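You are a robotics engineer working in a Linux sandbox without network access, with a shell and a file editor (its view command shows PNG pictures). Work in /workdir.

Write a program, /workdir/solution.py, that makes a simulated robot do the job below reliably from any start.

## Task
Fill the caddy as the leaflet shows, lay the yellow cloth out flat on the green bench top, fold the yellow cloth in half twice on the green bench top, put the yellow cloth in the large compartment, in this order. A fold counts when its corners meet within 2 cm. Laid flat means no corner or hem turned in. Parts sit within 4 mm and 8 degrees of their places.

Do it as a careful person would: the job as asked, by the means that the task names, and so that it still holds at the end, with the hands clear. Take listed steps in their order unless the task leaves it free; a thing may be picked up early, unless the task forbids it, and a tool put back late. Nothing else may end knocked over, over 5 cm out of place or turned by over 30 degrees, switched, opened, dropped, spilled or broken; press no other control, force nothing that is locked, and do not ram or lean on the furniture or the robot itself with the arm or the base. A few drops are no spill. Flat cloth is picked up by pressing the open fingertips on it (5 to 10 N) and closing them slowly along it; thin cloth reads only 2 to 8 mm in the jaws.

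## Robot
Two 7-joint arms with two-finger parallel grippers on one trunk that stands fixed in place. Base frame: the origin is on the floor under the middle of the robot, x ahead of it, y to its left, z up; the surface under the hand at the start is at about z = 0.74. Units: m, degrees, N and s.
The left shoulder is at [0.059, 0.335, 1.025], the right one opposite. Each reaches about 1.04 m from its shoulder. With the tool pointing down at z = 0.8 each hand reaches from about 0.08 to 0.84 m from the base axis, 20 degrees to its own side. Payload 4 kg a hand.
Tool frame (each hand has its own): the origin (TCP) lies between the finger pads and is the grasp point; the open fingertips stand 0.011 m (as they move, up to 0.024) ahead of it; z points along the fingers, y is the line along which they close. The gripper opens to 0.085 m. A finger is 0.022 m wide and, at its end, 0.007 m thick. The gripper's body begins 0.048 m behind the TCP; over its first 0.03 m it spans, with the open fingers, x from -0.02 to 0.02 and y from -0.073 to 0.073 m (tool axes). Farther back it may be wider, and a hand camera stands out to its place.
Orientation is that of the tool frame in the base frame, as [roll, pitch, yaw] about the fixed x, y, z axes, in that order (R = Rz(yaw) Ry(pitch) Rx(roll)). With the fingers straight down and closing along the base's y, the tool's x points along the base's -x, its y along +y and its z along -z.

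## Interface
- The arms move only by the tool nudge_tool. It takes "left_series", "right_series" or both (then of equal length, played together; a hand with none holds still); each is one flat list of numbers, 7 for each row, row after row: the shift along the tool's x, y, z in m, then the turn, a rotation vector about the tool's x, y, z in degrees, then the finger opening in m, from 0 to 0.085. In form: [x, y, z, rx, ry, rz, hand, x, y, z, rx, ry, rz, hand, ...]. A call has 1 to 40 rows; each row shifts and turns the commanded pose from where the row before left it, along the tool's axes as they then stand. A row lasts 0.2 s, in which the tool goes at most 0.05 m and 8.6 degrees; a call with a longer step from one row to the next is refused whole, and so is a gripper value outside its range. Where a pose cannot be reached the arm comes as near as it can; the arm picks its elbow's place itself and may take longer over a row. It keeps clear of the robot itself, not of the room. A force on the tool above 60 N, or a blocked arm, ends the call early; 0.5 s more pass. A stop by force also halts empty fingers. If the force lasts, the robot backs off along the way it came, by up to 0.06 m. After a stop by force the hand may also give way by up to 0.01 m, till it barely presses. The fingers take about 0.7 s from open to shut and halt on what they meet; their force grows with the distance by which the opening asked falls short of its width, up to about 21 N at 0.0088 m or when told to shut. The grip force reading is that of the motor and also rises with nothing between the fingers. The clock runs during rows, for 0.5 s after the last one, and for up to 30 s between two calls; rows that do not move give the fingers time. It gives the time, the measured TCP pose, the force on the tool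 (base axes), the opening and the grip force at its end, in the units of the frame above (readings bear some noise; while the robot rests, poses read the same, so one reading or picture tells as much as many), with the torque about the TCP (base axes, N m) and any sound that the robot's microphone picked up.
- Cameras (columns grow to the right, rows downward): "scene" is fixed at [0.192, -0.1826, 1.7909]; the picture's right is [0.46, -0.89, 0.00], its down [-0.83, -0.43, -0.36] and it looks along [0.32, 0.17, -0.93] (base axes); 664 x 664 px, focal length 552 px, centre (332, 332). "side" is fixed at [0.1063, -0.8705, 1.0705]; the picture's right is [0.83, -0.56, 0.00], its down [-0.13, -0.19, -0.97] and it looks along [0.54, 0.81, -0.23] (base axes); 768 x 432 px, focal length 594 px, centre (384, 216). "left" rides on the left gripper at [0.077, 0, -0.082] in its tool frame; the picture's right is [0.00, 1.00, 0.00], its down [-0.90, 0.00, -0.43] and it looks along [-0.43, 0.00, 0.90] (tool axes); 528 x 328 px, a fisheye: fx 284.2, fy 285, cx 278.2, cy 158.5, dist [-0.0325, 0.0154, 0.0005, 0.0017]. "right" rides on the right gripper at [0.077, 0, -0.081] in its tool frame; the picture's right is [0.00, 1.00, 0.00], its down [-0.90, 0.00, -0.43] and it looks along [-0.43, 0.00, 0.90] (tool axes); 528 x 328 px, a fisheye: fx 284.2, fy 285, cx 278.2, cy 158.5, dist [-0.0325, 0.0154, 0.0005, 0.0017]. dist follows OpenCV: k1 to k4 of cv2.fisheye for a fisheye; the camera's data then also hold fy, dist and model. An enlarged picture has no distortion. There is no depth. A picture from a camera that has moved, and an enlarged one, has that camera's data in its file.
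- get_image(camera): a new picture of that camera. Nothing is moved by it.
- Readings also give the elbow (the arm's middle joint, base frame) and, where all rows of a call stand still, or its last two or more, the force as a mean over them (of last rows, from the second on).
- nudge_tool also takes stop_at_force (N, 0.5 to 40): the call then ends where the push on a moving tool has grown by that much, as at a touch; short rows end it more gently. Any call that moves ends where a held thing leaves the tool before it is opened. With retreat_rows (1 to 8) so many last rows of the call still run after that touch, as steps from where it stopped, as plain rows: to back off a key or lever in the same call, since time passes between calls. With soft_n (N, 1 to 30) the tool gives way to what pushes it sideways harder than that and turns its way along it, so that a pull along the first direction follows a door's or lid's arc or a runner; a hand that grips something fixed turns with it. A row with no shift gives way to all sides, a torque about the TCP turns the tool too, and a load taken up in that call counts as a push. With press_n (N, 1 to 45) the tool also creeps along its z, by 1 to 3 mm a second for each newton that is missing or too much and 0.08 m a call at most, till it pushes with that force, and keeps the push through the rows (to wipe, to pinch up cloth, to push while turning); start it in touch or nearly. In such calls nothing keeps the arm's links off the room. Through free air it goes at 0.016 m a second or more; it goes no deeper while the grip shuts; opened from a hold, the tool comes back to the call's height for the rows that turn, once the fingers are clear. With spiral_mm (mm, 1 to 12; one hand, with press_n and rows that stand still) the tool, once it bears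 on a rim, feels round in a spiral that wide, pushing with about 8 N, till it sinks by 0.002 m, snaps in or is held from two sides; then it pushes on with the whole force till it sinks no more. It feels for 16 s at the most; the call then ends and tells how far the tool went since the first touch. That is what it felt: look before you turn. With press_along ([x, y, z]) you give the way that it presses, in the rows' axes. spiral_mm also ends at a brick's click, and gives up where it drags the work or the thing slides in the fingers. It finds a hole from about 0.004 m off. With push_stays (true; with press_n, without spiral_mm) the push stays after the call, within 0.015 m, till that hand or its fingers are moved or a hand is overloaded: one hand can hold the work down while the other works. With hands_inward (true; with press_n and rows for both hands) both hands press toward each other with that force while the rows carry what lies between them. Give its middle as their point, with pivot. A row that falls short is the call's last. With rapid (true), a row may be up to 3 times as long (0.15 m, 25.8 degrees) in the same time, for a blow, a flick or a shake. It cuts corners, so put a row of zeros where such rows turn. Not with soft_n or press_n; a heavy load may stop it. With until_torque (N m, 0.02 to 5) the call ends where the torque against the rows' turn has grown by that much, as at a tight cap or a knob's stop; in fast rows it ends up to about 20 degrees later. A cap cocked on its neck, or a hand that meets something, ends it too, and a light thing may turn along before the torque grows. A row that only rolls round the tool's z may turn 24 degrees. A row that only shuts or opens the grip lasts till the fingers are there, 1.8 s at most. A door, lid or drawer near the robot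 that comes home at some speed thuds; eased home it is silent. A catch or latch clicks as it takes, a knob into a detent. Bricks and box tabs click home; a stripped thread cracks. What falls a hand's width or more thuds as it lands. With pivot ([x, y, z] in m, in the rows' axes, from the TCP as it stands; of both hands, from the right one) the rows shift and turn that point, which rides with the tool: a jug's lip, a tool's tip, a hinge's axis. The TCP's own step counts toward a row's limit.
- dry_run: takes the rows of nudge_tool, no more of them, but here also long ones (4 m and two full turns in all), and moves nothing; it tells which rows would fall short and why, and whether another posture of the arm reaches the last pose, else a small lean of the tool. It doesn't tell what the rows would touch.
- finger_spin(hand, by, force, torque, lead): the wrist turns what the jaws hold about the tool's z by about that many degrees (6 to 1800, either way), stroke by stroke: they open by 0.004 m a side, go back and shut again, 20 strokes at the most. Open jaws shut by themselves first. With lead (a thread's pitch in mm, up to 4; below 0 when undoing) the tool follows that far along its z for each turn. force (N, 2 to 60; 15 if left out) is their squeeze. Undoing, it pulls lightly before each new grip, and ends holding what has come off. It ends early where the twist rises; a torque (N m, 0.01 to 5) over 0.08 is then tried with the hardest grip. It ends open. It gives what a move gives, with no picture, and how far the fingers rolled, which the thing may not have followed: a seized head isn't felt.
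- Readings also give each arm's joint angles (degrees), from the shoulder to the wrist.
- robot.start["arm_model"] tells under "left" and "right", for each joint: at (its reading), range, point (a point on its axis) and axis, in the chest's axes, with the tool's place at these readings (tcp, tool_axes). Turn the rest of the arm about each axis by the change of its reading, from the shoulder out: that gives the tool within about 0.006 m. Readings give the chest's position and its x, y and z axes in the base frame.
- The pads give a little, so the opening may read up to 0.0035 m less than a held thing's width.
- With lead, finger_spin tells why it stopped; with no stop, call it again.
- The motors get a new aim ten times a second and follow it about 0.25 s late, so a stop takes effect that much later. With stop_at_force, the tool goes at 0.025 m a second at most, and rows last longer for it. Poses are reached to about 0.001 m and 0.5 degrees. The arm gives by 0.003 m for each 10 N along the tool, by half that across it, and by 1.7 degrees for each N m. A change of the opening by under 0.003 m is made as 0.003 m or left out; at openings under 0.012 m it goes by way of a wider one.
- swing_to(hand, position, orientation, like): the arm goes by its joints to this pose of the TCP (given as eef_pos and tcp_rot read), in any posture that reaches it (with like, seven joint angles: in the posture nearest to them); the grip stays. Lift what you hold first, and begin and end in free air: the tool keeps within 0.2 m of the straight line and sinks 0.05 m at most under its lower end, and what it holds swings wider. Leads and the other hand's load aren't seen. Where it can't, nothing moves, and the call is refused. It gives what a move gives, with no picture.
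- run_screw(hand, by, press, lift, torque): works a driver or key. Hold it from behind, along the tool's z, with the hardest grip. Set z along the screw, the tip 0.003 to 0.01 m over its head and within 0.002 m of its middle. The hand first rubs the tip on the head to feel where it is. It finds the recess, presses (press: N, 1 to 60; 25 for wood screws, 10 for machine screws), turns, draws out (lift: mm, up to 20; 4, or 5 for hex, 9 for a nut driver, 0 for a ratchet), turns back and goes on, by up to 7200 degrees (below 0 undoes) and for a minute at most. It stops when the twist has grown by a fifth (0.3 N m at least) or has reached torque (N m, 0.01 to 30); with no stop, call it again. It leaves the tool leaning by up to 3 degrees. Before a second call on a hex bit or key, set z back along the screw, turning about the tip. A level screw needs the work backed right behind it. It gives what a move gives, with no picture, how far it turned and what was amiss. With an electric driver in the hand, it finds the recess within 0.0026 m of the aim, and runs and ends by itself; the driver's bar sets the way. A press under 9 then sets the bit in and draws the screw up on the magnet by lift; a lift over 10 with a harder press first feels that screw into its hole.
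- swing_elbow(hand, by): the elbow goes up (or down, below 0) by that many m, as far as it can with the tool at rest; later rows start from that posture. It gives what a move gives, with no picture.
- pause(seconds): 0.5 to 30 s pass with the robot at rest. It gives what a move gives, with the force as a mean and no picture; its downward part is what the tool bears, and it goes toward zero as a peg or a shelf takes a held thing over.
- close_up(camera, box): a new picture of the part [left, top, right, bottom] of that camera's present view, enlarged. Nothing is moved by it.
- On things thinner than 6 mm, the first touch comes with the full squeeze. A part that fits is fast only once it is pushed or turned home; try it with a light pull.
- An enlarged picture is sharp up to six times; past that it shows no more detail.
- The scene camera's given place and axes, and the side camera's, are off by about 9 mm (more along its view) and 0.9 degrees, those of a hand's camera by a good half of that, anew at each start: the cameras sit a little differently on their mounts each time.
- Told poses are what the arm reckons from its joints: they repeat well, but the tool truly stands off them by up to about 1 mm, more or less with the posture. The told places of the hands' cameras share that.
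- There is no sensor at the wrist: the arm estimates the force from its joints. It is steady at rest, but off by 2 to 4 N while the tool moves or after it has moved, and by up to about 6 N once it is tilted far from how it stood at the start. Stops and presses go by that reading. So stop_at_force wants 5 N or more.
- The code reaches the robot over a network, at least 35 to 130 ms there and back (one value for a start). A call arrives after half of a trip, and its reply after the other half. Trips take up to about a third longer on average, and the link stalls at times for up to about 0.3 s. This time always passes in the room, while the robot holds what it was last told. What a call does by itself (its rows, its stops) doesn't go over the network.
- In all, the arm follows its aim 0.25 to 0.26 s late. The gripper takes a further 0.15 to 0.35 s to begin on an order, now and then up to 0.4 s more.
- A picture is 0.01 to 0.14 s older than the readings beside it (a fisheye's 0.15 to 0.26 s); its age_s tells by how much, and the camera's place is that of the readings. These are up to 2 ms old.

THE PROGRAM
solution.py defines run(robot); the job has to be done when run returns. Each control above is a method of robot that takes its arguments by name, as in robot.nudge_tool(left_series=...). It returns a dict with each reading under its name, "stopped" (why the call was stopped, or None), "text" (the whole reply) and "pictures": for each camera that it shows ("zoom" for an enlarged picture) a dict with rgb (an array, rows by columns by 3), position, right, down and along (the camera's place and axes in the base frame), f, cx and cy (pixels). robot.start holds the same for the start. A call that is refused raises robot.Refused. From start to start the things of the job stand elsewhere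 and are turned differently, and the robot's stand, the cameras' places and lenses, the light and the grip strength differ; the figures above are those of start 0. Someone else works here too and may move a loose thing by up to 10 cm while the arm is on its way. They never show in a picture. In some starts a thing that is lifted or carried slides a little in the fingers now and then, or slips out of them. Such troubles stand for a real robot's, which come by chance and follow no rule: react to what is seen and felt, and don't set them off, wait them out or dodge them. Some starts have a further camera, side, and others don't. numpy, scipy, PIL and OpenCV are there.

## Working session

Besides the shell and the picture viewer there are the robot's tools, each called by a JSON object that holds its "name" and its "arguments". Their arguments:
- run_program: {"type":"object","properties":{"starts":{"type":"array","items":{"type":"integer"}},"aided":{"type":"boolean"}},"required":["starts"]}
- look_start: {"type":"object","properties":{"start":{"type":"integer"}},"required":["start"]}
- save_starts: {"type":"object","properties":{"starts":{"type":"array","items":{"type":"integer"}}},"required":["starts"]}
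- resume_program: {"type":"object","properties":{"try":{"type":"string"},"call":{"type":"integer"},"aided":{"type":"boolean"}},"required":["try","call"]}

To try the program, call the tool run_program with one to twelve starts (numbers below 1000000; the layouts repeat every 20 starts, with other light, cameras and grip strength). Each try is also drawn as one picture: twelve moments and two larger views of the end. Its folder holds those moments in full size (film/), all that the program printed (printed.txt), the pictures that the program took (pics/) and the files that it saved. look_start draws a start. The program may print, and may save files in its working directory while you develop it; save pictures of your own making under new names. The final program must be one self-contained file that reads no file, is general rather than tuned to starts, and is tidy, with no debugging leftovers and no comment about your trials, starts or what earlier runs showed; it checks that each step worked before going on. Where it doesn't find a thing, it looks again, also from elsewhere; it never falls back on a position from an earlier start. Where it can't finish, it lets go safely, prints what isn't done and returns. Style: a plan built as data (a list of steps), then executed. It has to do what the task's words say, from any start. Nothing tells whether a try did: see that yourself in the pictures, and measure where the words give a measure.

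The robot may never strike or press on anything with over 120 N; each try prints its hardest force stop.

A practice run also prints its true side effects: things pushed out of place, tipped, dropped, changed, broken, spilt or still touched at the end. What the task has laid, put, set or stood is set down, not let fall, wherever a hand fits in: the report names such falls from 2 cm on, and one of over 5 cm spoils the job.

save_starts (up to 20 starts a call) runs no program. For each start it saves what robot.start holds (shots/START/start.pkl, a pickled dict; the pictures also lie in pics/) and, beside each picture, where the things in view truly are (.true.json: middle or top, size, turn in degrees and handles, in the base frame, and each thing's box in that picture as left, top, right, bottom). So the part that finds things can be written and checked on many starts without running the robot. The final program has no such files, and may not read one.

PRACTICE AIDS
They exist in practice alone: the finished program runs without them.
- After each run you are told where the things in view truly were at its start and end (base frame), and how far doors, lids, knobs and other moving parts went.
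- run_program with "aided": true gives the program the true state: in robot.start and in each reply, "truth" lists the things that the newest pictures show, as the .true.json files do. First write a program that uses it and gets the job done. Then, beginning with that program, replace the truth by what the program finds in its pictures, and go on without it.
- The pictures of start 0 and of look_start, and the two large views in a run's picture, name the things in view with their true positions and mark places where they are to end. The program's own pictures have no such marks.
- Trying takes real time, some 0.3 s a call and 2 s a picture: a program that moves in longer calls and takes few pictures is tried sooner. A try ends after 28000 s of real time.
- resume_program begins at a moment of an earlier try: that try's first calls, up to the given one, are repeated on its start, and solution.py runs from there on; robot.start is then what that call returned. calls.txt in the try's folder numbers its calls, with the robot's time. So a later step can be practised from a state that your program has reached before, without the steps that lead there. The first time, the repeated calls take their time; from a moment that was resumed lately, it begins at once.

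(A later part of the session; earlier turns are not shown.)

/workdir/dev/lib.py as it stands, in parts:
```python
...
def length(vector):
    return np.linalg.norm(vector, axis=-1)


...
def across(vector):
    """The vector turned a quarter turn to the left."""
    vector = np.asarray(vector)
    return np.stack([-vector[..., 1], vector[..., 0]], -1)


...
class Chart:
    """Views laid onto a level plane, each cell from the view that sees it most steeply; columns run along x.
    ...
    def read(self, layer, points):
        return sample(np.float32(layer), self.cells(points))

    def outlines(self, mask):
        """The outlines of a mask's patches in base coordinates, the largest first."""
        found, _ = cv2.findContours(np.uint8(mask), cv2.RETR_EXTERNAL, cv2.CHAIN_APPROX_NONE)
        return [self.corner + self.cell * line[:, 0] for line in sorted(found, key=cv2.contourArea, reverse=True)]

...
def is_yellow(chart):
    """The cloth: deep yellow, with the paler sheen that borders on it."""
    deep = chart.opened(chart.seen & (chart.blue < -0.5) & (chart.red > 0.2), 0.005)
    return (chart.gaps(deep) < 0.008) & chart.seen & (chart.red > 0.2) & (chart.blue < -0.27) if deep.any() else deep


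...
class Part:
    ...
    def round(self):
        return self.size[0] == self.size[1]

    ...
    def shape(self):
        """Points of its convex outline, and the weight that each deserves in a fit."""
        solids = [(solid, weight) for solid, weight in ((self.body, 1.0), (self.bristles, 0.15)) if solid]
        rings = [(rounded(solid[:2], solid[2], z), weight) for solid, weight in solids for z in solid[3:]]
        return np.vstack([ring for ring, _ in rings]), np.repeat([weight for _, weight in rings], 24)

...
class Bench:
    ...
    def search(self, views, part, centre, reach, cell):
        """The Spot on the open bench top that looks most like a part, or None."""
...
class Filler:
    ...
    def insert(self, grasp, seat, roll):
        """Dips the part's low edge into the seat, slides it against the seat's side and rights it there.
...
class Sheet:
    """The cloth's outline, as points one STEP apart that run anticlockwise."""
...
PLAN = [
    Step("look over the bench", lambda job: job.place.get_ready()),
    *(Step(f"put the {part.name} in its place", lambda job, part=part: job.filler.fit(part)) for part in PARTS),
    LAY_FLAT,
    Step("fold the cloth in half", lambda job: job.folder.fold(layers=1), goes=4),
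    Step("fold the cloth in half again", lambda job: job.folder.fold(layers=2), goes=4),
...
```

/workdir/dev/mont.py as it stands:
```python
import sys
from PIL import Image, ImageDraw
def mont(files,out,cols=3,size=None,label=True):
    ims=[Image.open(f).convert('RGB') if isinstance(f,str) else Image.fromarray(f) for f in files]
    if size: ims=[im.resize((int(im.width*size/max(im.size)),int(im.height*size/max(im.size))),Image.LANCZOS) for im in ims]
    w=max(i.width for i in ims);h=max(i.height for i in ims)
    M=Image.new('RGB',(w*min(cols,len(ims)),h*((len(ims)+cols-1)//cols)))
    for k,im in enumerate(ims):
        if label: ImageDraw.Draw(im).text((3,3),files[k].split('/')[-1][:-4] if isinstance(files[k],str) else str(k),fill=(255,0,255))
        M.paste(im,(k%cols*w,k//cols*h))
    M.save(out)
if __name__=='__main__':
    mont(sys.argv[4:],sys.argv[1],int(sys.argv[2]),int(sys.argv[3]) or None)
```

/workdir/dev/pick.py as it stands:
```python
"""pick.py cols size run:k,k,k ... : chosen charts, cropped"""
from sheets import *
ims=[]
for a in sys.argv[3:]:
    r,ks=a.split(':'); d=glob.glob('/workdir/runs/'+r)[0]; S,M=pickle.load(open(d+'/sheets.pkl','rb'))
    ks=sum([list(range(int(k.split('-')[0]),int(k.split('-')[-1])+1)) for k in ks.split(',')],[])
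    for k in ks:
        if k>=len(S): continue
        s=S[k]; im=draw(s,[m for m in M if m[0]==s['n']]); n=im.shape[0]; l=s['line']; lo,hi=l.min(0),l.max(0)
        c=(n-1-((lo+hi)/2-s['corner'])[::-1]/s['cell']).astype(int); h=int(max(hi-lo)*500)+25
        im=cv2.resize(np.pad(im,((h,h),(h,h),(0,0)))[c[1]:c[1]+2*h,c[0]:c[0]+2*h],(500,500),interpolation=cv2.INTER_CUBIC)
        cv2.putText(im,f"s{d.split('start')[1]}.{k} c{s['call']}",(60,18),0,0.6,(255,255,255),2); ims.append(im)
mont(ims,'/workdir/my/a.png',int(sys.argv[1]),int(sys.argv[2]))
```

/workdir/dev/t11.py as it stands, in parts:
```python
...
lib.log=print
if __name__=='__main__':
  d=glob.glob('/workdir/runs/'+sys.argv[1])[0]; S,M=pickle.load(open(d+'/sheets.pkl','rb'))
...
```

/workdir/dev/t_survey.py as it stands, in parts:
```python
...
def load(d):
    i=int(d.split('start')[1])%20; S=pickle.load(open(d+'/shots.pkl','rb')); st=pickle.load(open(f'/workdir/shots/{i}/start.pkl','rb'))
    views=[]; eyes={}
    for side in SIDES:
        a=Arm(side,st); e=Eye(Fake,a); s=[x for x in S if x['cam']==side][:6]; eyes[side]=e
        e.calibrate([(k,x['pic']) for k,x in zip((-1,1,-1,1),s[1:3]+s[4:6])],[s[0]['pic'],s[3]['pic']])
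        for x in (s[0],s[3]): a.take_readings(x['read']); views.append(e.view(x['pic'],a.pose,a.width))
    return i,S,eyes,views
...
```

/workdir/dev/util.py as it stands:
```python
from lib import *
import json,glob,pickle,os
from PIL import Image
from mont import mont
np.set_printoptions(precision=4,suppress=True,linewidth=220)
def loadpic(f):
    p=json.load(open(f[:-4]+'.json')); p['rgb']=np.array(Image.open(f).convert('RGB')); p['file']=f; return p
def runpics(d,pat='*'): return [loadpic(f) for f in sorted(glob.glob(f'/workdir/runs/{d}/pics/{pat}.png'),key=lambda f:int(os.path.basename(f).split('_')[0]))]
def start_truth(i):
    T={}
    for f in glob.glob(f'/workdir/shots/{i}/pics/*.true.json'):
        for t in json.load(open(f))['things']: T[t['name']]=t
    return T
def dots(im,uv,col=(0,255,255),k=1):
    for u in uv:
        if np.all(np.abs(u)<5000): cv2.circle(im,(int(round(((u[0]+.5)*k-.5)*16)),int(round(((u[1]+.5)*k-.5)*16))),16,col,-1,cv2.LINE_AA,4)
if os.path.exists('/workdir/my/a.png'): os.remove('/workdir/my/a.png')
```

View /workdir/my/a.png

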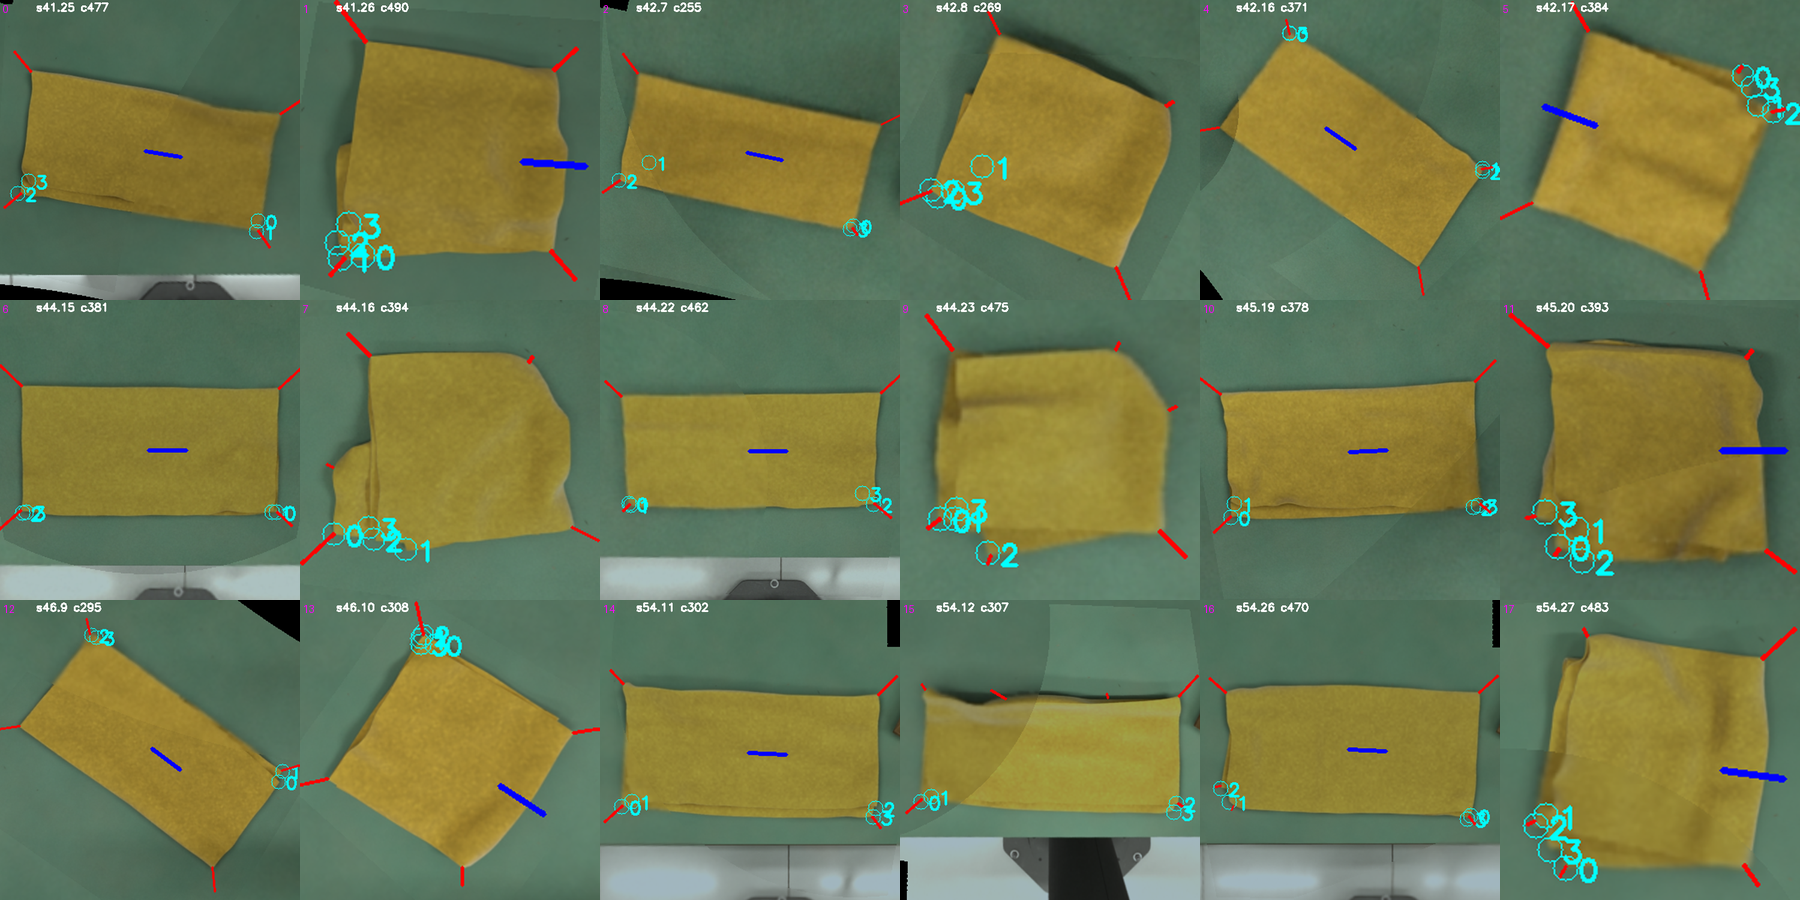

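```bash
cd /workdir/dev; python3 pick.py 7 270 '080_start49:1-13' '080_start53:13-20' '080_start41:3-9'
```

```text
(no output)
```

View /workdir/my/a.png

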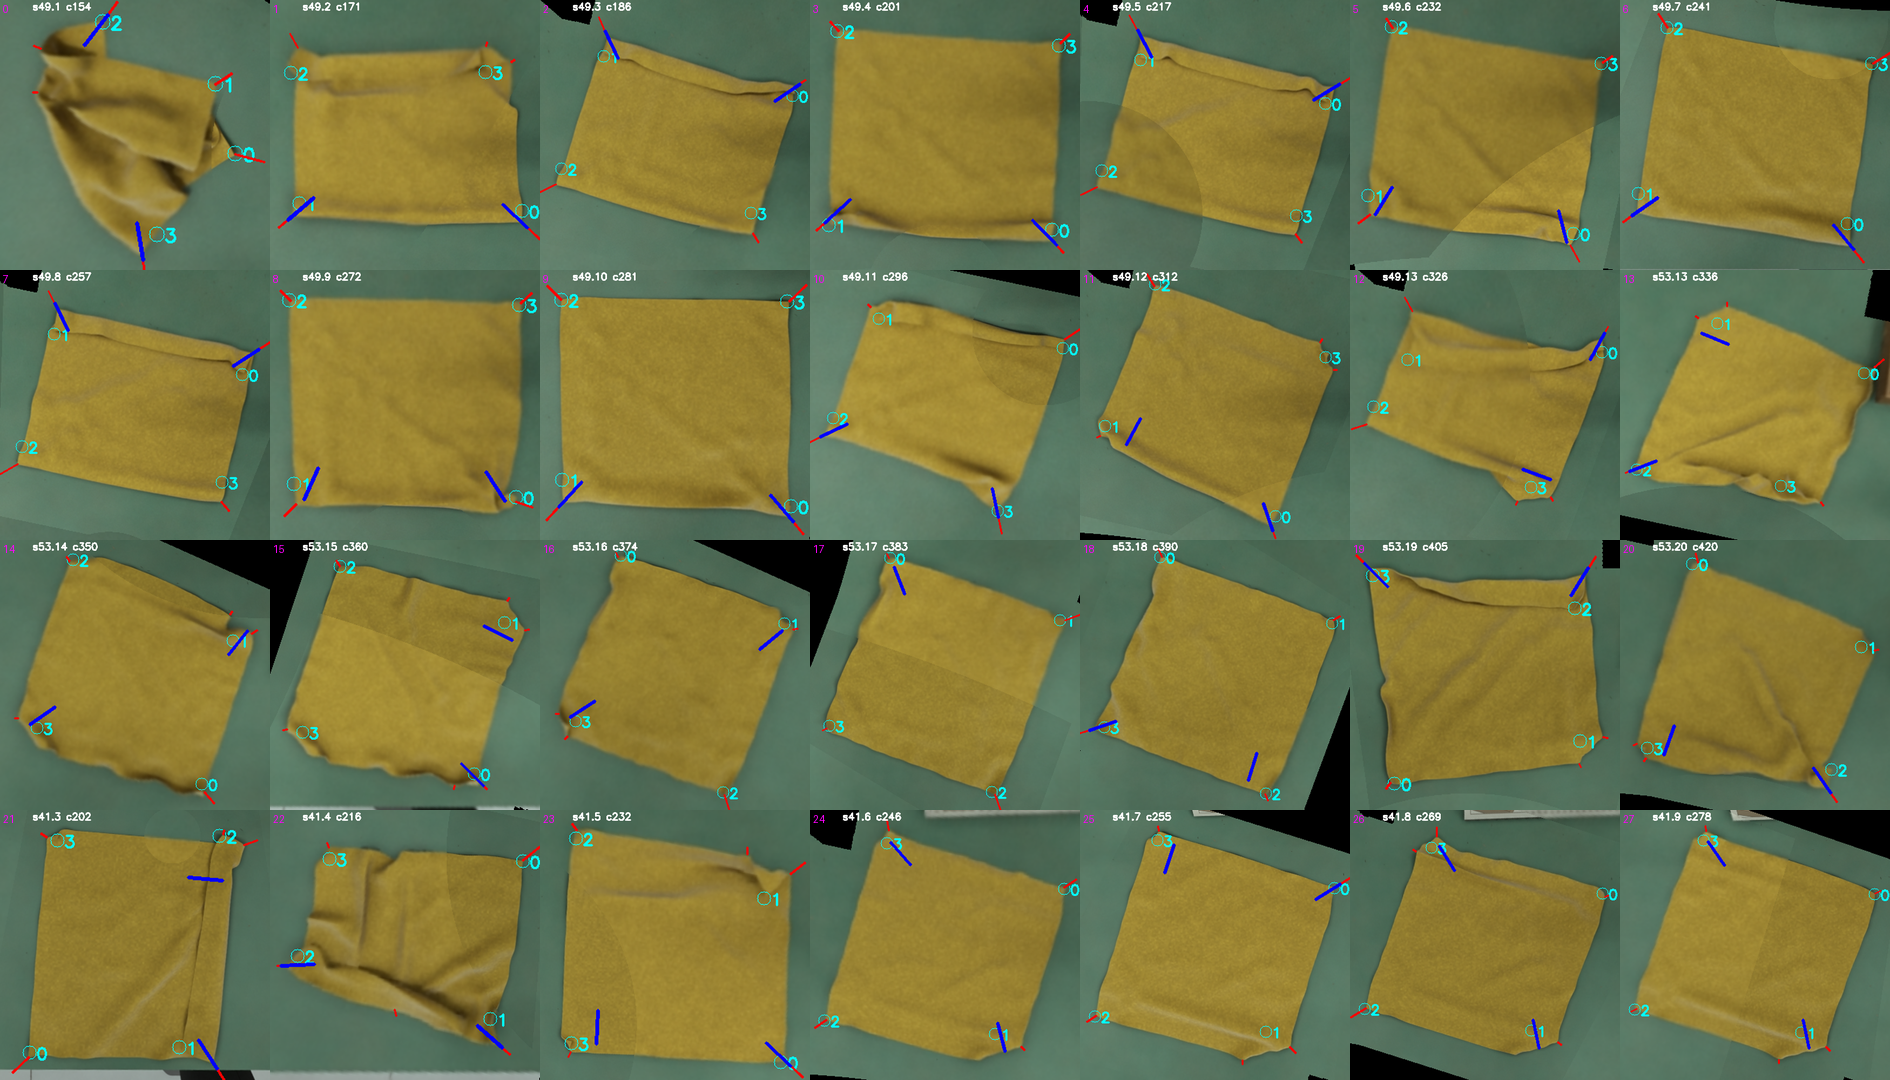

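```bash
cd /workdir/dev
python3 - <<'EOF'
import json,glob,cv2,numpy as np
from mont import mont
for i in range(20):
    t=json.load(open(glob.glob(f'/workdir/shots/{i}/**/*scene*.true.json',recursive=True)[0]))
    t=t if isinstance(t,list) else t.get('things',t)
    b=[x for x in t if 'bench' in x['name']][0]; c=[x for x in t if 'caddy' in x['name']][0]
    print(i,b.get('top'),c['centre'][:2],round(c['yaw']),end=' | ')
ims=[cv2.imread(glob.glob(f'/workdir/shots/{i}/**/*{c}*.png',recursive=True)[0])[...,::-1] for i,c in ((2,'scene'),(11,'scene'),(0,'side'))]
mont(ims,'/workdir/my/a.png',3,600)
EOF
```

```text
0 [0.68, -0.1, 0.74] [0.602, -0.34] 97 | 1 [0.63, 0.0, 0.74] [0.545, -0.225] -17 | 2 [0.53, 0.0, 0.74] [0.426, -0.245] 64 | 3 [0.63, 0.0, 0.74] [0.516, -0.3] 158 | 4 [0.63, 0.0, 0.74] [0.527, -0.278] -108 | 5 [0.53, -0.15, 0.74] [0.418, -0.523] -146 | 6 [0.68, -0.1, 0.74] [0.641, -0.393] -4 | 7 [0.68, 0.05, 0.74] [0.634, -0.155] 9 | 8 [0.53, 0.0, 0.74] [0.454, -0.221] -34 | 9 [0.63, 0.0, 0.74] [0.527, -0.234] 147 | 10 [0.68, 0.05, 0.74] [0.669, -0.366] 106 | 11 [0.53, -0.1, 0.74] [0.471, -0.528] 65 | 12 [0.73, 0.05, 0.74] [0.668, -0.271] 169 | 13 [0.63, -0.05, 0.74] [0.586, -0.263] -7 | 14 [0.68, 0.0, 0.74] [0.56, -0.269] -118 | 15 [0.73, -0.1, 0.74] [0.634, -0.446] -85 | 16 [0.63, 0.0, 0.74] [0.564, -0.247] 14 | 17 [0.63, 0.0, 0.74] [0.475, -0.3] -160 | 18 [0.58, -0.1, 0.74] [0.476, -0.41] 122 | 19 [0.63, -0.05, 0.74] [0.541, -0.388] -34 | 
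```

View /workdir/my/a.png

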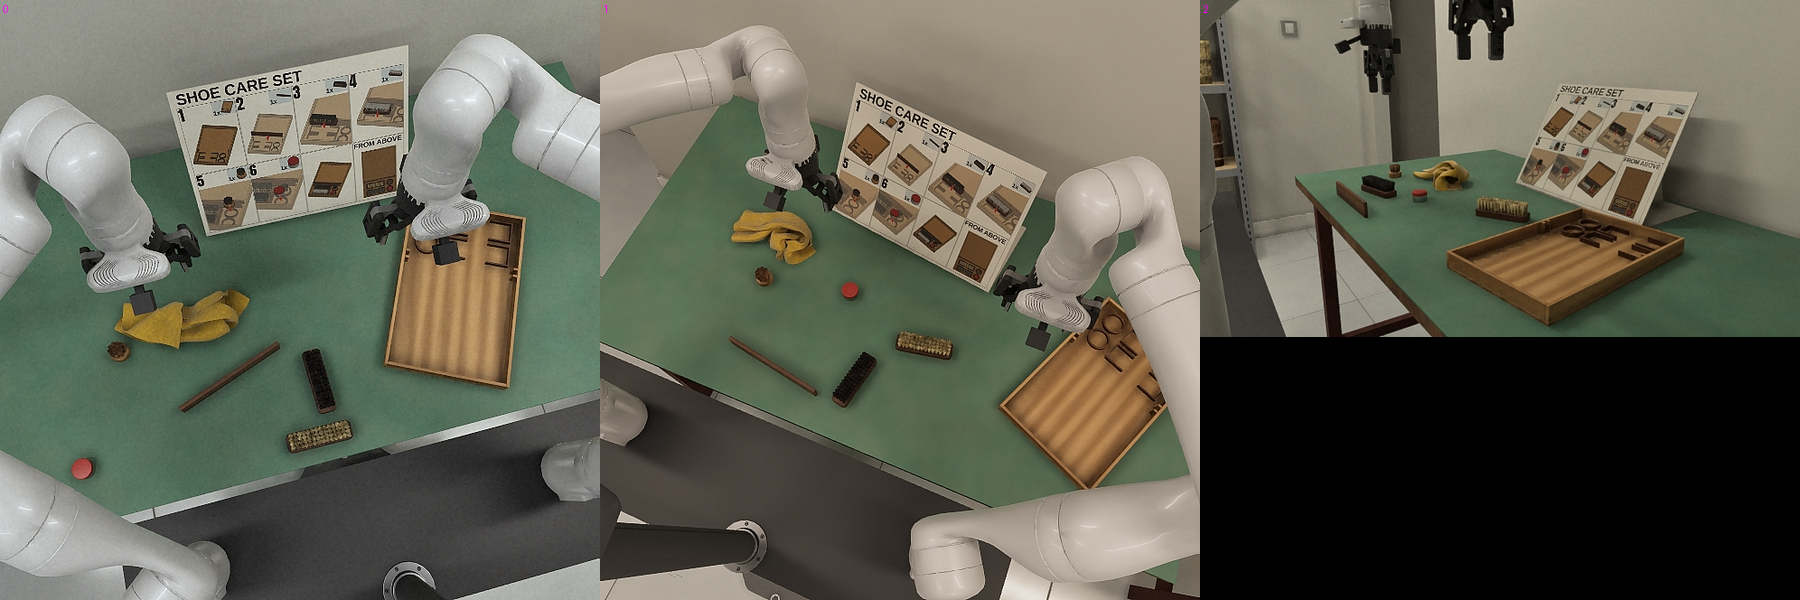

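```bash
cd /workdir/dev; cat > stats.py <<'EOF'
import glob,pickle,sys,re,numpy as np,cv2
L=np.linalg.norm
rows=[]
for d in sorted(sum([glob.glob('/workdir/runs/'+a) for a in sys.argv[1].split(',')],[])):
    try: S,M=pickle.load(open(d+'/sheets.pkl','rb'))
    except Exception: continue
    log=open(d+'/log.txt').read()
    touched={}
    for k,s in enumerate(S[:-1]):
        m=[m for m in M if m[0]==s['n']]
        if not m or not s['truth'] or not S[k+1]['truth']: continue
        blk=log.split('SEE %d '%k)[1].split('SEE %d '%(k+1))[0]
        kind=re.search(r'\] (toss|pair|wipe|fold|fetch)',blk); kind=kind and kind[1]
        if kind not in('toss','pair'): continue
        c=np.array(s['truth']['own_corners']); n=np.array(S[k+1]['truth']['own_corners'])
        hem='hem' in blk.split('\n')[1]; bad='MISHAP' in blk or 'unreach' in blk
        tips=[p-0.034*i for p,i in m[0][1]]; idx=[int(np.argmin(L(c[:,:2]-t,axis=1))) for t in tips]; err=[int(1000*L(c[i,:2]-t)) for i,t in zip(idx,tips)]
        cov=lambda s:cv2.contourArea(np.float32(s['line']))/.293**2
        if kind=='pair' and not hem and not bad:
            adj=(idx[0]-idx[1])%2==1
            if adj:
                a,b=idx; rest=[i for i in range(4) if i not in idx]; ta=[i for i in rest if (i-a)%2][0]; tb=[i for i in rest if i!=ta][0]
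                ins=[int(1000*cv2.pointPolygonTest(np.float32(S[k+1]['line']),tuple(map(float,n[i,:2])),True)) for i in (a,b,ta,tb)]
                rows.append((max(err),f"{d[14:17]}s{d.split('start')[1]}.{k} err{err} cov {cov(s):.2f}>{cov(S[k+1]):.2f} held{int(1000*L(n[a]-n[b]))} lat{int(1000*L(n[a]-n[ta]))}/{int(1000*L(n[b]-n[tb]))} trail{int(1000*L(n[ta]-n[tb]))} ins{ins} z{[int(1000*(n[i,2]-.74)) for i in (a,b,ta,tb)]}"+(' SAME' if 'face 1' in blk else '')))
            else: rows.append((999,f"{cov(s):.2f}>{cov(S[k+1]):.2f}"))
rows.sort()
for e,r in rows:
    if e<=int(sys.argv[2]): print(r)
print(len(rows),'pairs; err<=8:',sum(e<=8 for e,_ in rows),'8-20:',sum(8<e<=20 for e,_ in rows),'>20:',sum(20<e<999 for e,_ in rows),'nonadjacent',sum(e==999 for e,_ in rows))
EOF
python3 stats.py '065*,066*,080*' 13
```

```text
066s47.5 err[0, 0] cov 0.98>0.99 held272 lat275/283 trail293 ins[5, 0, -2, -2] z[18, 1, 5, 7]
066s44.2 err[1, 0] cov 0.51>0.97 held243 lat281/268 trail278 ins[8, 3, -3, 8] z[16, 11, 1, 1]
080s54.23 err[1, 0] cov 0.96>0.98 held260 lat265/280 trail285 ins[12, 1, -1, -3] z[18, 10, 1, 1]
066s42.6 err[1, 2] cov 0.50>0.98 held278 lat280/285 trail294 ins[-1, 2, -4, -5] z[2, 12, 1, 2]
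066s45.4 err[2, 0] cov 0.97>0.99 held273 lat283/289 trail286 ins[0, 0, -3, 4] z[13, 10, 1, 12]
066s46.1 err[0, 2] cov 0.51>1.00 held264 lat271/289 trail294 ins[9, 4, -3, 0] z[19, 12, 1, 8]
066s47.2 err[2, 2] cov 0.79>0.98 held269 lat286/282 trail295 ins[0, 2, -4, -5] z[1, 24, 1, 1] SAME
080s42.4 err[2, 0] cov 0.99>1.00 held276 lat277/279 trail292 ins[7, -1, -2, -2] z[20, 4, 3, 1]
080s45.17 err[2, 1] cov 0.87>0.99 held285 lat275/291 trail284 ins[0, -1, 1, -3] z[9, 6, 15, 1]
080s54.18 err[2, 2] cov 0.70>0.97 held268 lat264/283 trail285 ins[4, 0, -1, -5] z[16, 10, 8, 1]
080s54.2 err[2, 2] cov 0.65>0.99 held259 lat271/277 trail282 ins[11, 5, -2, -2] z[20, 14, 1, 1]
080s54.6 err[0, 2] cov 0.85>0.98 held257 lat277/271 trail283 ins[3, 14, -3, -2] z[13, 28, 1, 1]
066s44.26 err[3, 0] cov 0.98>0.98 held267 lat258/270 trail271 ins[0, 1, 13, 0] z[11, 16, 15, 7]
080s41.2 err[3, 0] cov 0.39>0.82 held210 lat277/278 trail194 ins[7, -2, 1, 11] z[8, 12, 13, 8]
080s41.21 err[3, 1] cov 0.86>1.00 held276 lat279/284 trail275 ins[0, 4, 8, 0] z[6, 11, 15, 3]
080s44.9 err[4, 0] cov 0.98>0.99 held280 lat279/280 trail289 ins[0, 5, -1, -1] z[8, 10, 11, 2]
066s44.33 err[3, 5] cov 0.85>0.99 held278 lat283/290 trail291 ins[-1, -2, -5, -4] z[16, 5, 1, 1]
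080s44.11 err[5, 1] cov 0.99>0.97 held275 lat280/283 trail288 ins[0, 0, -3, -2] z[5, 5, 1, 1]
080s54.21 err[1, 6] cov 0.99>0.98 held275 lat278/284 trail283 ins[7, 4, -1, -2] z[11, 17, 1, 6]
066s45.2 err[1, 8] cov 0.51>0.98 held276 lat274/287 trail295 ins[2, -1, 0, -2] z[17, 3, 6, 1]
080s42.2 err[6, 12] cov 0.42>0.99 held284 lat290/287 trail295 ins[-3, -1, -2, -1] z[1, 3, 1, 4]
080s49.4 err[9, 13] cov 0.87>0.77 held274 lat169/167 trail288 ins[7, 9, -2, 5] z[6, 7, 1, 1]
61 pairs; err<=8: 20 8-20: 5 >20: 33 nonadjacent 3
```

```bash
cd /workdir/dev
cat > corners.py <<'EOF'
from util import *
import lib,glob,pickle
from lib import *
class C:
    def __init__(s,d):
        s.corner,s.cell,s.seen=d['corner'],d['cell'],d['seen']; s.tint=np.float32(d['tint'])
    tones=Chart.tones; cells=Chart.cells; read=Chart.read; gaps=Chart.gaps; opened=Chart.opened; outlines=Chart.outlines; filled=Chart.filled
def sheet_of(d):
    c=C(d); c.red,c.blue,c.light=c.tones(0.7); return Sheet(c,c.outlines(is_yellow(c))[0])
def all_sheets(pat='*'):
    for d in sorted(glob.glob('/workdir/runs/'+pat)):
        try: S,M=pickle.load(open(d+'/sheets.pkl','rb'))
        except Exception: continue
        for k,s in enumerate(S):
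            if s['truth']:
                c=np.array(s['truth']['own_corners']); D=sorted(length(c[i]-c[j]) for i in range(4) for j in range(i))
                if D[1]>0.05: yield d.split('/')[-1],k,s,c
def patch(sh,c,half=0.05,n=100):
    g=np.linspace(-half,half,n); P=c.tip+c.inward*(0.02+g[:,None,None])+across(c.inward)*g[None,:,None]
    return np.uint8(np.clip(sh.chart.read(sh.chart.tint,P)*[55,90,65]*1.1,0,255))
if __name__=='__main__':
    T,F=[],[]; n=0; ok=0
    for run,k,s,c in all_sheets():
        sh=sheet_of(s); n+=1
        for co in sh.corners:
            e=length(c[:,:2]-co.tip).min()
            if co.trust>0.3 and sh.cover<0.93: (T if e<0.008 else F if e>0.016 else []).append(patch(sh,co))
    print(n,len(T),len(F)); r=np.random.default_rng(0)
    ims=[T[i] for i in r.permutation(len(T))[:48]]+[F[i] for i in r.permutation(len(F))[:64]]
    cv2.imwrite('/workdir/my/a.png',cv2.resize(np.vstack([np.hstack(ims[i:i+16]) for i in range(0,112,16)]),None,fx=1.2,fy=1.2)[...,::-1])
EOF
python3 corners.py
```

```text
378 364 281
```

View /workdir/my/a.png

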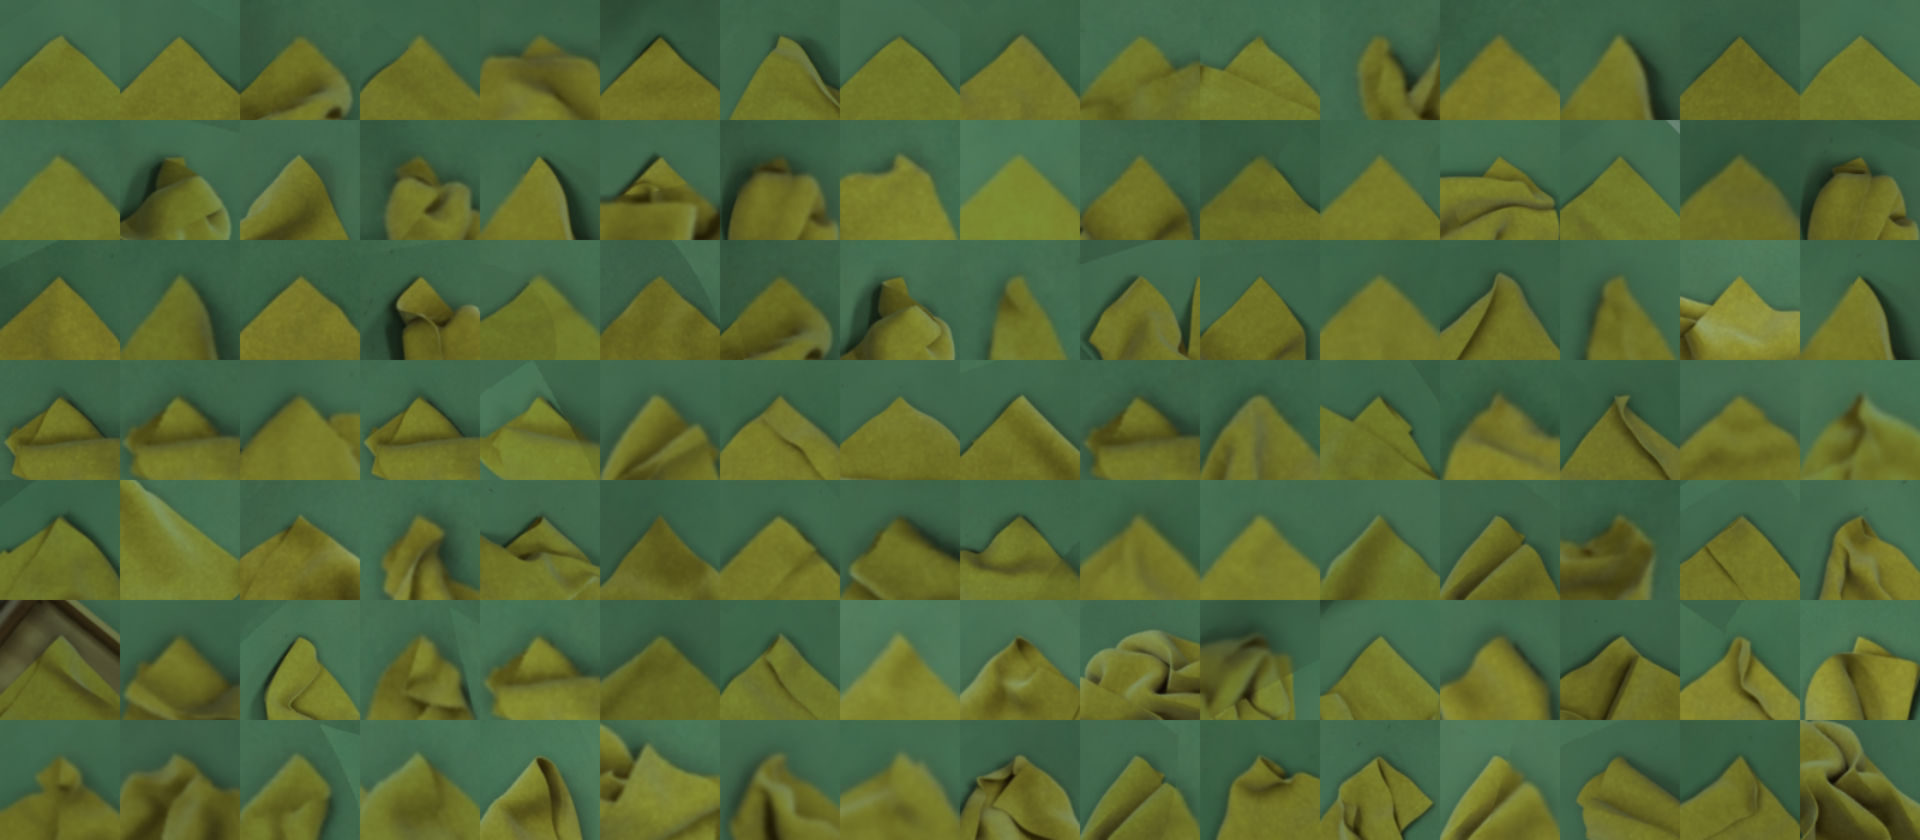

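```bash
cd /workdir/dev; cat > stats2.py <<'EOF'
from corners import *
import re,collections
R=collections.defaultdict(list)
for d in sorted(glob.glob('/workdir/runs/06[56]*')+glob.glob('/workdir/runs/080*')):
    try: S,M=pickle.load(open(d+'/sheets.pkl','rb'))
    except Exception: continue
    log=open(d+'/log.txt').read()
    for k,s in enumerate(S):
        if not s['truth']: continue
        if k==0: kind='heap'
        else:
            m=[m for m in M if m[0]==S[k-1]['n']]
            blk=log.split('SEE %d '%(k-1))[1].split('SEE %d '%k)[0]; kind=re.search(r'\] (toss|pair|wipe|fold|fetch)',blk)
            if not m or not kind or kind[1] not in('toss','pair') or 'MISHAP' in blk or not S[k-1]['truth']: continue
            c=np.array(S[k-1]['truth']['own_corners']); nt=sum(length(c[:,:2]-(p-0.034*i)).min()<0.014 for p,i in m[0][1])
            kind=kind[1]+('-hem' if ' hem' in blk else '')+str(nt)
        c=np.array(s['truth']['own_corners']); tips=np.array([t for t,_,tr in s['corners']]); tr=np.array([tr for t,_,tr in s['corners']])
        if not len(tips): continue
        on=[length(tips-p[:2]).min()<0.012 for p in c]
        adj=[length(c[i,:2]-c[(i+1)%4,:2]) for i in range(4) if on[i] and on[(i+1)%4]]
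        R[kind].append((sum(on),len(adj)>0,any(a>0.19 for a in adj),any(a>0.12 for a in adj)))
for k,v in sorted(R.items()): print(k,len(v),'visible',np.bincount([x[0] for x in v],minlength=5),'adjacent %.2f  >0.19: %.2f  >0.12: %.2f'%tuple(np.mean(v,0)[1:]))
EOF
python3 stats2.py; python3 - <<'EOF'
import sys; sys.path.insert(0,'/workdir/dev')
import glob,pickle,re,numpy as np,subprocess
out=[]
for d in sorted(glob.glob('/workdir/runs/066*')+glob.glob('/workdir/runs/080*')):
    try: S,M=pickle.load(open(d+'/sheets.pkl','rb'))
    except Exception: continue
    log=open(d+'/log.txt').read(); ks=[]
    for k in range(1,len(S)):
        m=[m for m in M if m[0]==S[k-1]['n']]; blk=log.split('SEE %d '%(k-1))[1].split('SEE %d '%k)[0]
        if m and '] toss' in blk and 'MISHAP' not in blk and S[k-1]['truth']:
            p,i=m[0][1][0]
            if np.linalg.norm(np.array(S[k-1]['truth']['own_corners'])[:,:2]-(p-0.034*i),axis=1).min()<0.012: ks.append(str(k))
    if ks: out.append(d.split('/')[-1]+':'+','.join(ks[:3]))
subprocess.run(['python3','pick.py','8','235']+out[:13],cwd='/workdir/dev')
EOF
```

```text
heap 23 visible [1 9 8 5 0] adjacent 0.57  >0.19: 0.35  >0.12: 0.57
pair-hem0 16 visible [1 5 8 2 0] adjacent 0.50  >0.19: 0.50  >0.12: 0.50
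pair-hem1 29 visible [ 0  5 15  7  2] adjacent 0.62  >0.19: 0.62  >0.12: 0.62
pair-hem2 1 visible [0 0 0 1 0] adjacent 1.00  >0.19: 1.00  >0.12: 1.00
pair0 16 visible [1 2 8 5 0] adjacent 0.69  >0.19: 0.69  >0.12: 0.69
pair1 15 visible [1 5 4 4 1] adjacent 0.60  >0.19: 0.53  >0.12: 0.60
pair2 23 visible [ 1  0  4  8 10] adjacent 0.78  >0.19: 0.78  >0.12: 0.78
toss0 35 visible [ 0 14 13  7  1] adjacent 0.46  >0.19: 0.31  >0.12: 0.43
toss1 26 visible [ 0 10 11  5  0] adjacent 0.27  >0.19: 0.27  >0.12: 0.27
```

View /workdir/my/a.png

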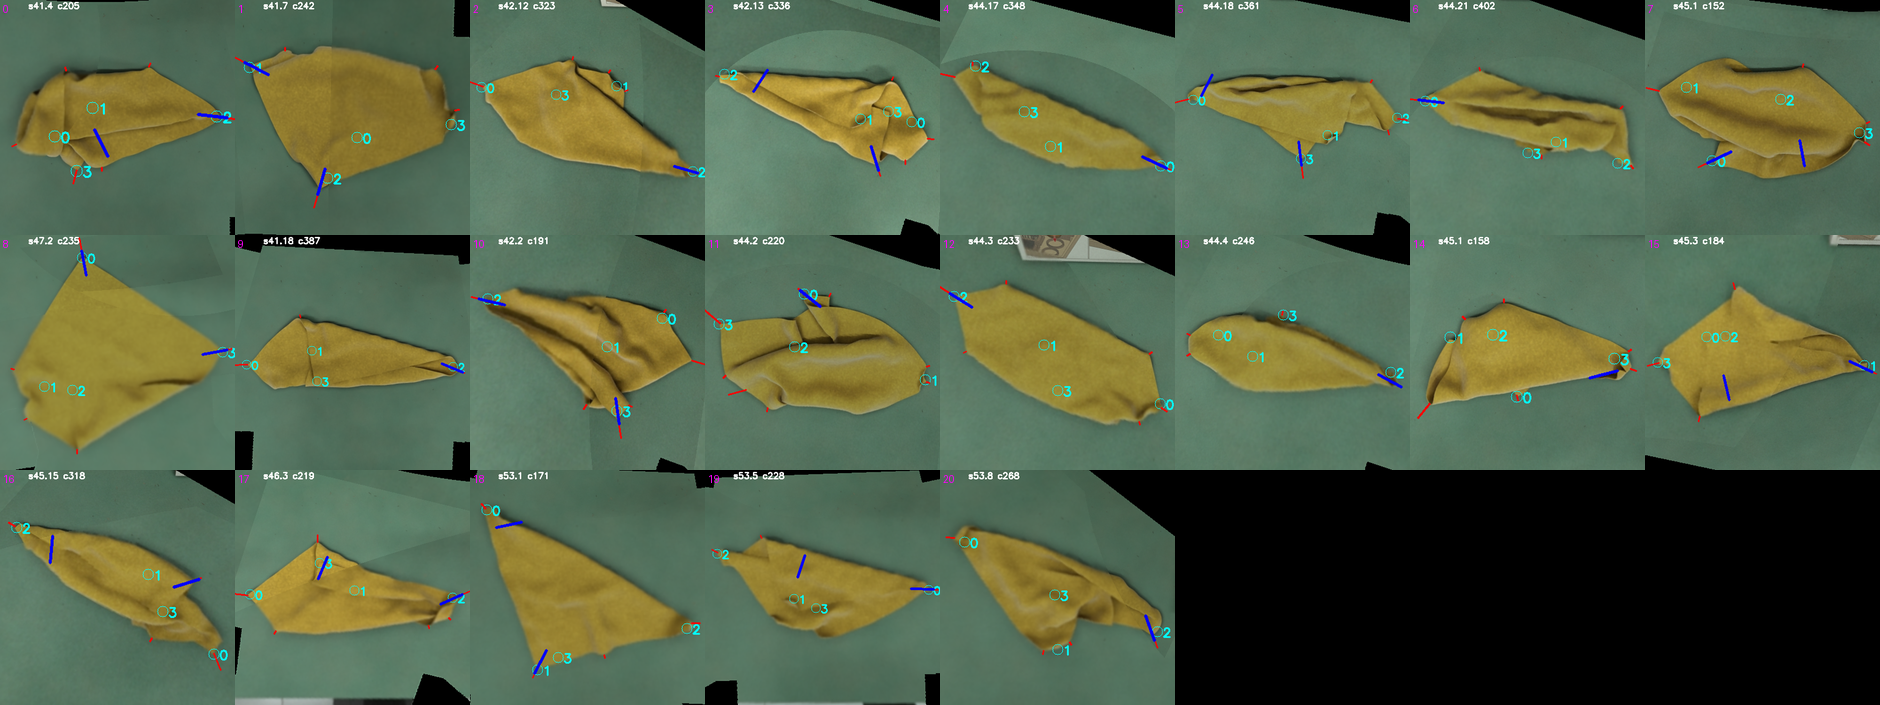

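```bash
cd /workdir/dev; cat t_survey.py util.py | head -70; python3 - <<'EOF'
import pickle,glob
d='/workdir/runs/080_start49'
S,M=pickle.load(open(d+'/sheets.pkl','rb')); P=pickle.load(open(d+'/shots.pkl','rb'))
for s in S[:5]: print(s['n'],[(p['cam'],p['pic']['rgb'].shape[:2],round(p['pic']['f']),p['n']) for p in P[s['n']-4:s['n']]])
EOF
du -sh /workdir/runs; df -h /workdir | tail -1
```

```text
from util import *
class Fake: robot=None
def load(d):
    i=int(d.split('start')[1])%20; S=pickle.load(open(d+'/shots.pkl','rb')); st=pickle.load(open(f'/workdir/shots/{i}/start.pkl','rb'))
    views=[]; eyes={}
    for side in SIDES:
        a=Arm(side,st); e=Eye(Fake,a); s=[x for x in S if x['cam']==side][:6]; eyes[side]=e
        e.calibrate([(k,x['pic']) for k,x in zip((-1,1,-1,1),s[1:3]+s[4:6])],[s[0]['pic'],s[3]['pic']])
        for x in (s[0],s[3]): a.take_readings(x['read']); views.append(e.view(x['pic'],a.pose,a.width))
    return i,S,eyes,views
def rgb(c): return (np.clip(c.tint*[80,110,90],0,255)*c.seen[...,None]).astype(np.uint8).transpose(1,0,2)[::-1,::-1].copy()
if __name__=='__main__':
  ims=[]
  for d in sorted(glob.glob('/workdir/runs/035*')):
    i,S,eyes,views=load(d); print(i,[(e.mount*[1e3,1e3,1e3,57,57,57]).round(1) for e in eyes.values()])
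    pickle.dump((i,views),open(f'/tmp/sv{i}.pkl','wb'))
    ims.append(rgb(Chart(views,BENCH,[0.62,0],np.array([0.5,0.85]),0.002)))
  v=views[0]; im=v.rgb.copy(); im[v.clear==0,2]=150; ims.append(im)
  mont(ims,'/workdir/my/a.png',2,800)
from lib import *
import json,glob,pickle,os
from PIL import Image
from mont import mont
np.set_printoptions(precision=4,suppress=True,linewidth=220)
def loadpic(f):
    p=json.load(open(f[:-4]+'.json')); p['rgb']=np.array(Image.open(f).convert('RGB')); p['file']=f; return p
def runpics(d,pat='*'): return [loadpic(f) for f in sorted(glob.glob(f'/workdir/runs/{d}/pics/{pat}.png'),key=lambda f:int(os.path.basename(f).split('_')[0]))]
def start_truth(i):
    T={}
    for f in glob.glob(f'/workdir/shots/{i}/pics/*.true.json'):
        for t in json.load(open(f))['things']: T[t['name']]=t
    return T
def dots(im,uv,col=(0,255,255),k=1):
    for u in uv:
        if np.all(np.abs(u)<5000): cv2.circle(im,(int(round(((u[0]+.5)*k-.5)*16)),int(round(((u[1]+.5)*k-.5)*16))),16,col,-1,cv2.LINE_AA,4)
if os.path.exists('/workdir/my/a.png'): os.remove('/workdir/my/a.png')
39 [('left', (328, 528), 284, 129), ('left', (328, 528), 284, 138), ('left', (328, 528), 284, 140), ('left', (528, 528), 806, 141)]
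41 [('left', (328, 528), 284, 140), ('left', (528, 528), 806, 141), ('left', (328, 528), 284, 153), ('left', (528, 528), 735, 154)]
43 [('left', (328, 528), 284, 153), ('left', (528, 528), 735, 154), ('left', (328, 528), 284, 170), ('left', (528, 528), 618, 171)]
45 [('left', (328, 528), 284, 170), ('left', (528, 528), 618, 171), ('left', (328, 528), 284, 185), ('left', (528, 528), 615, 186)]
47 [('left', (328, 528), 284, 185), ('left', (528, 528), 615, 186), ('left', (328, 528), 284, 200), ('left', (528, 528), 583, 201)]
6.1G	/workdir/runs
/dev/vda        252G  8.1G   74G  10% /
```

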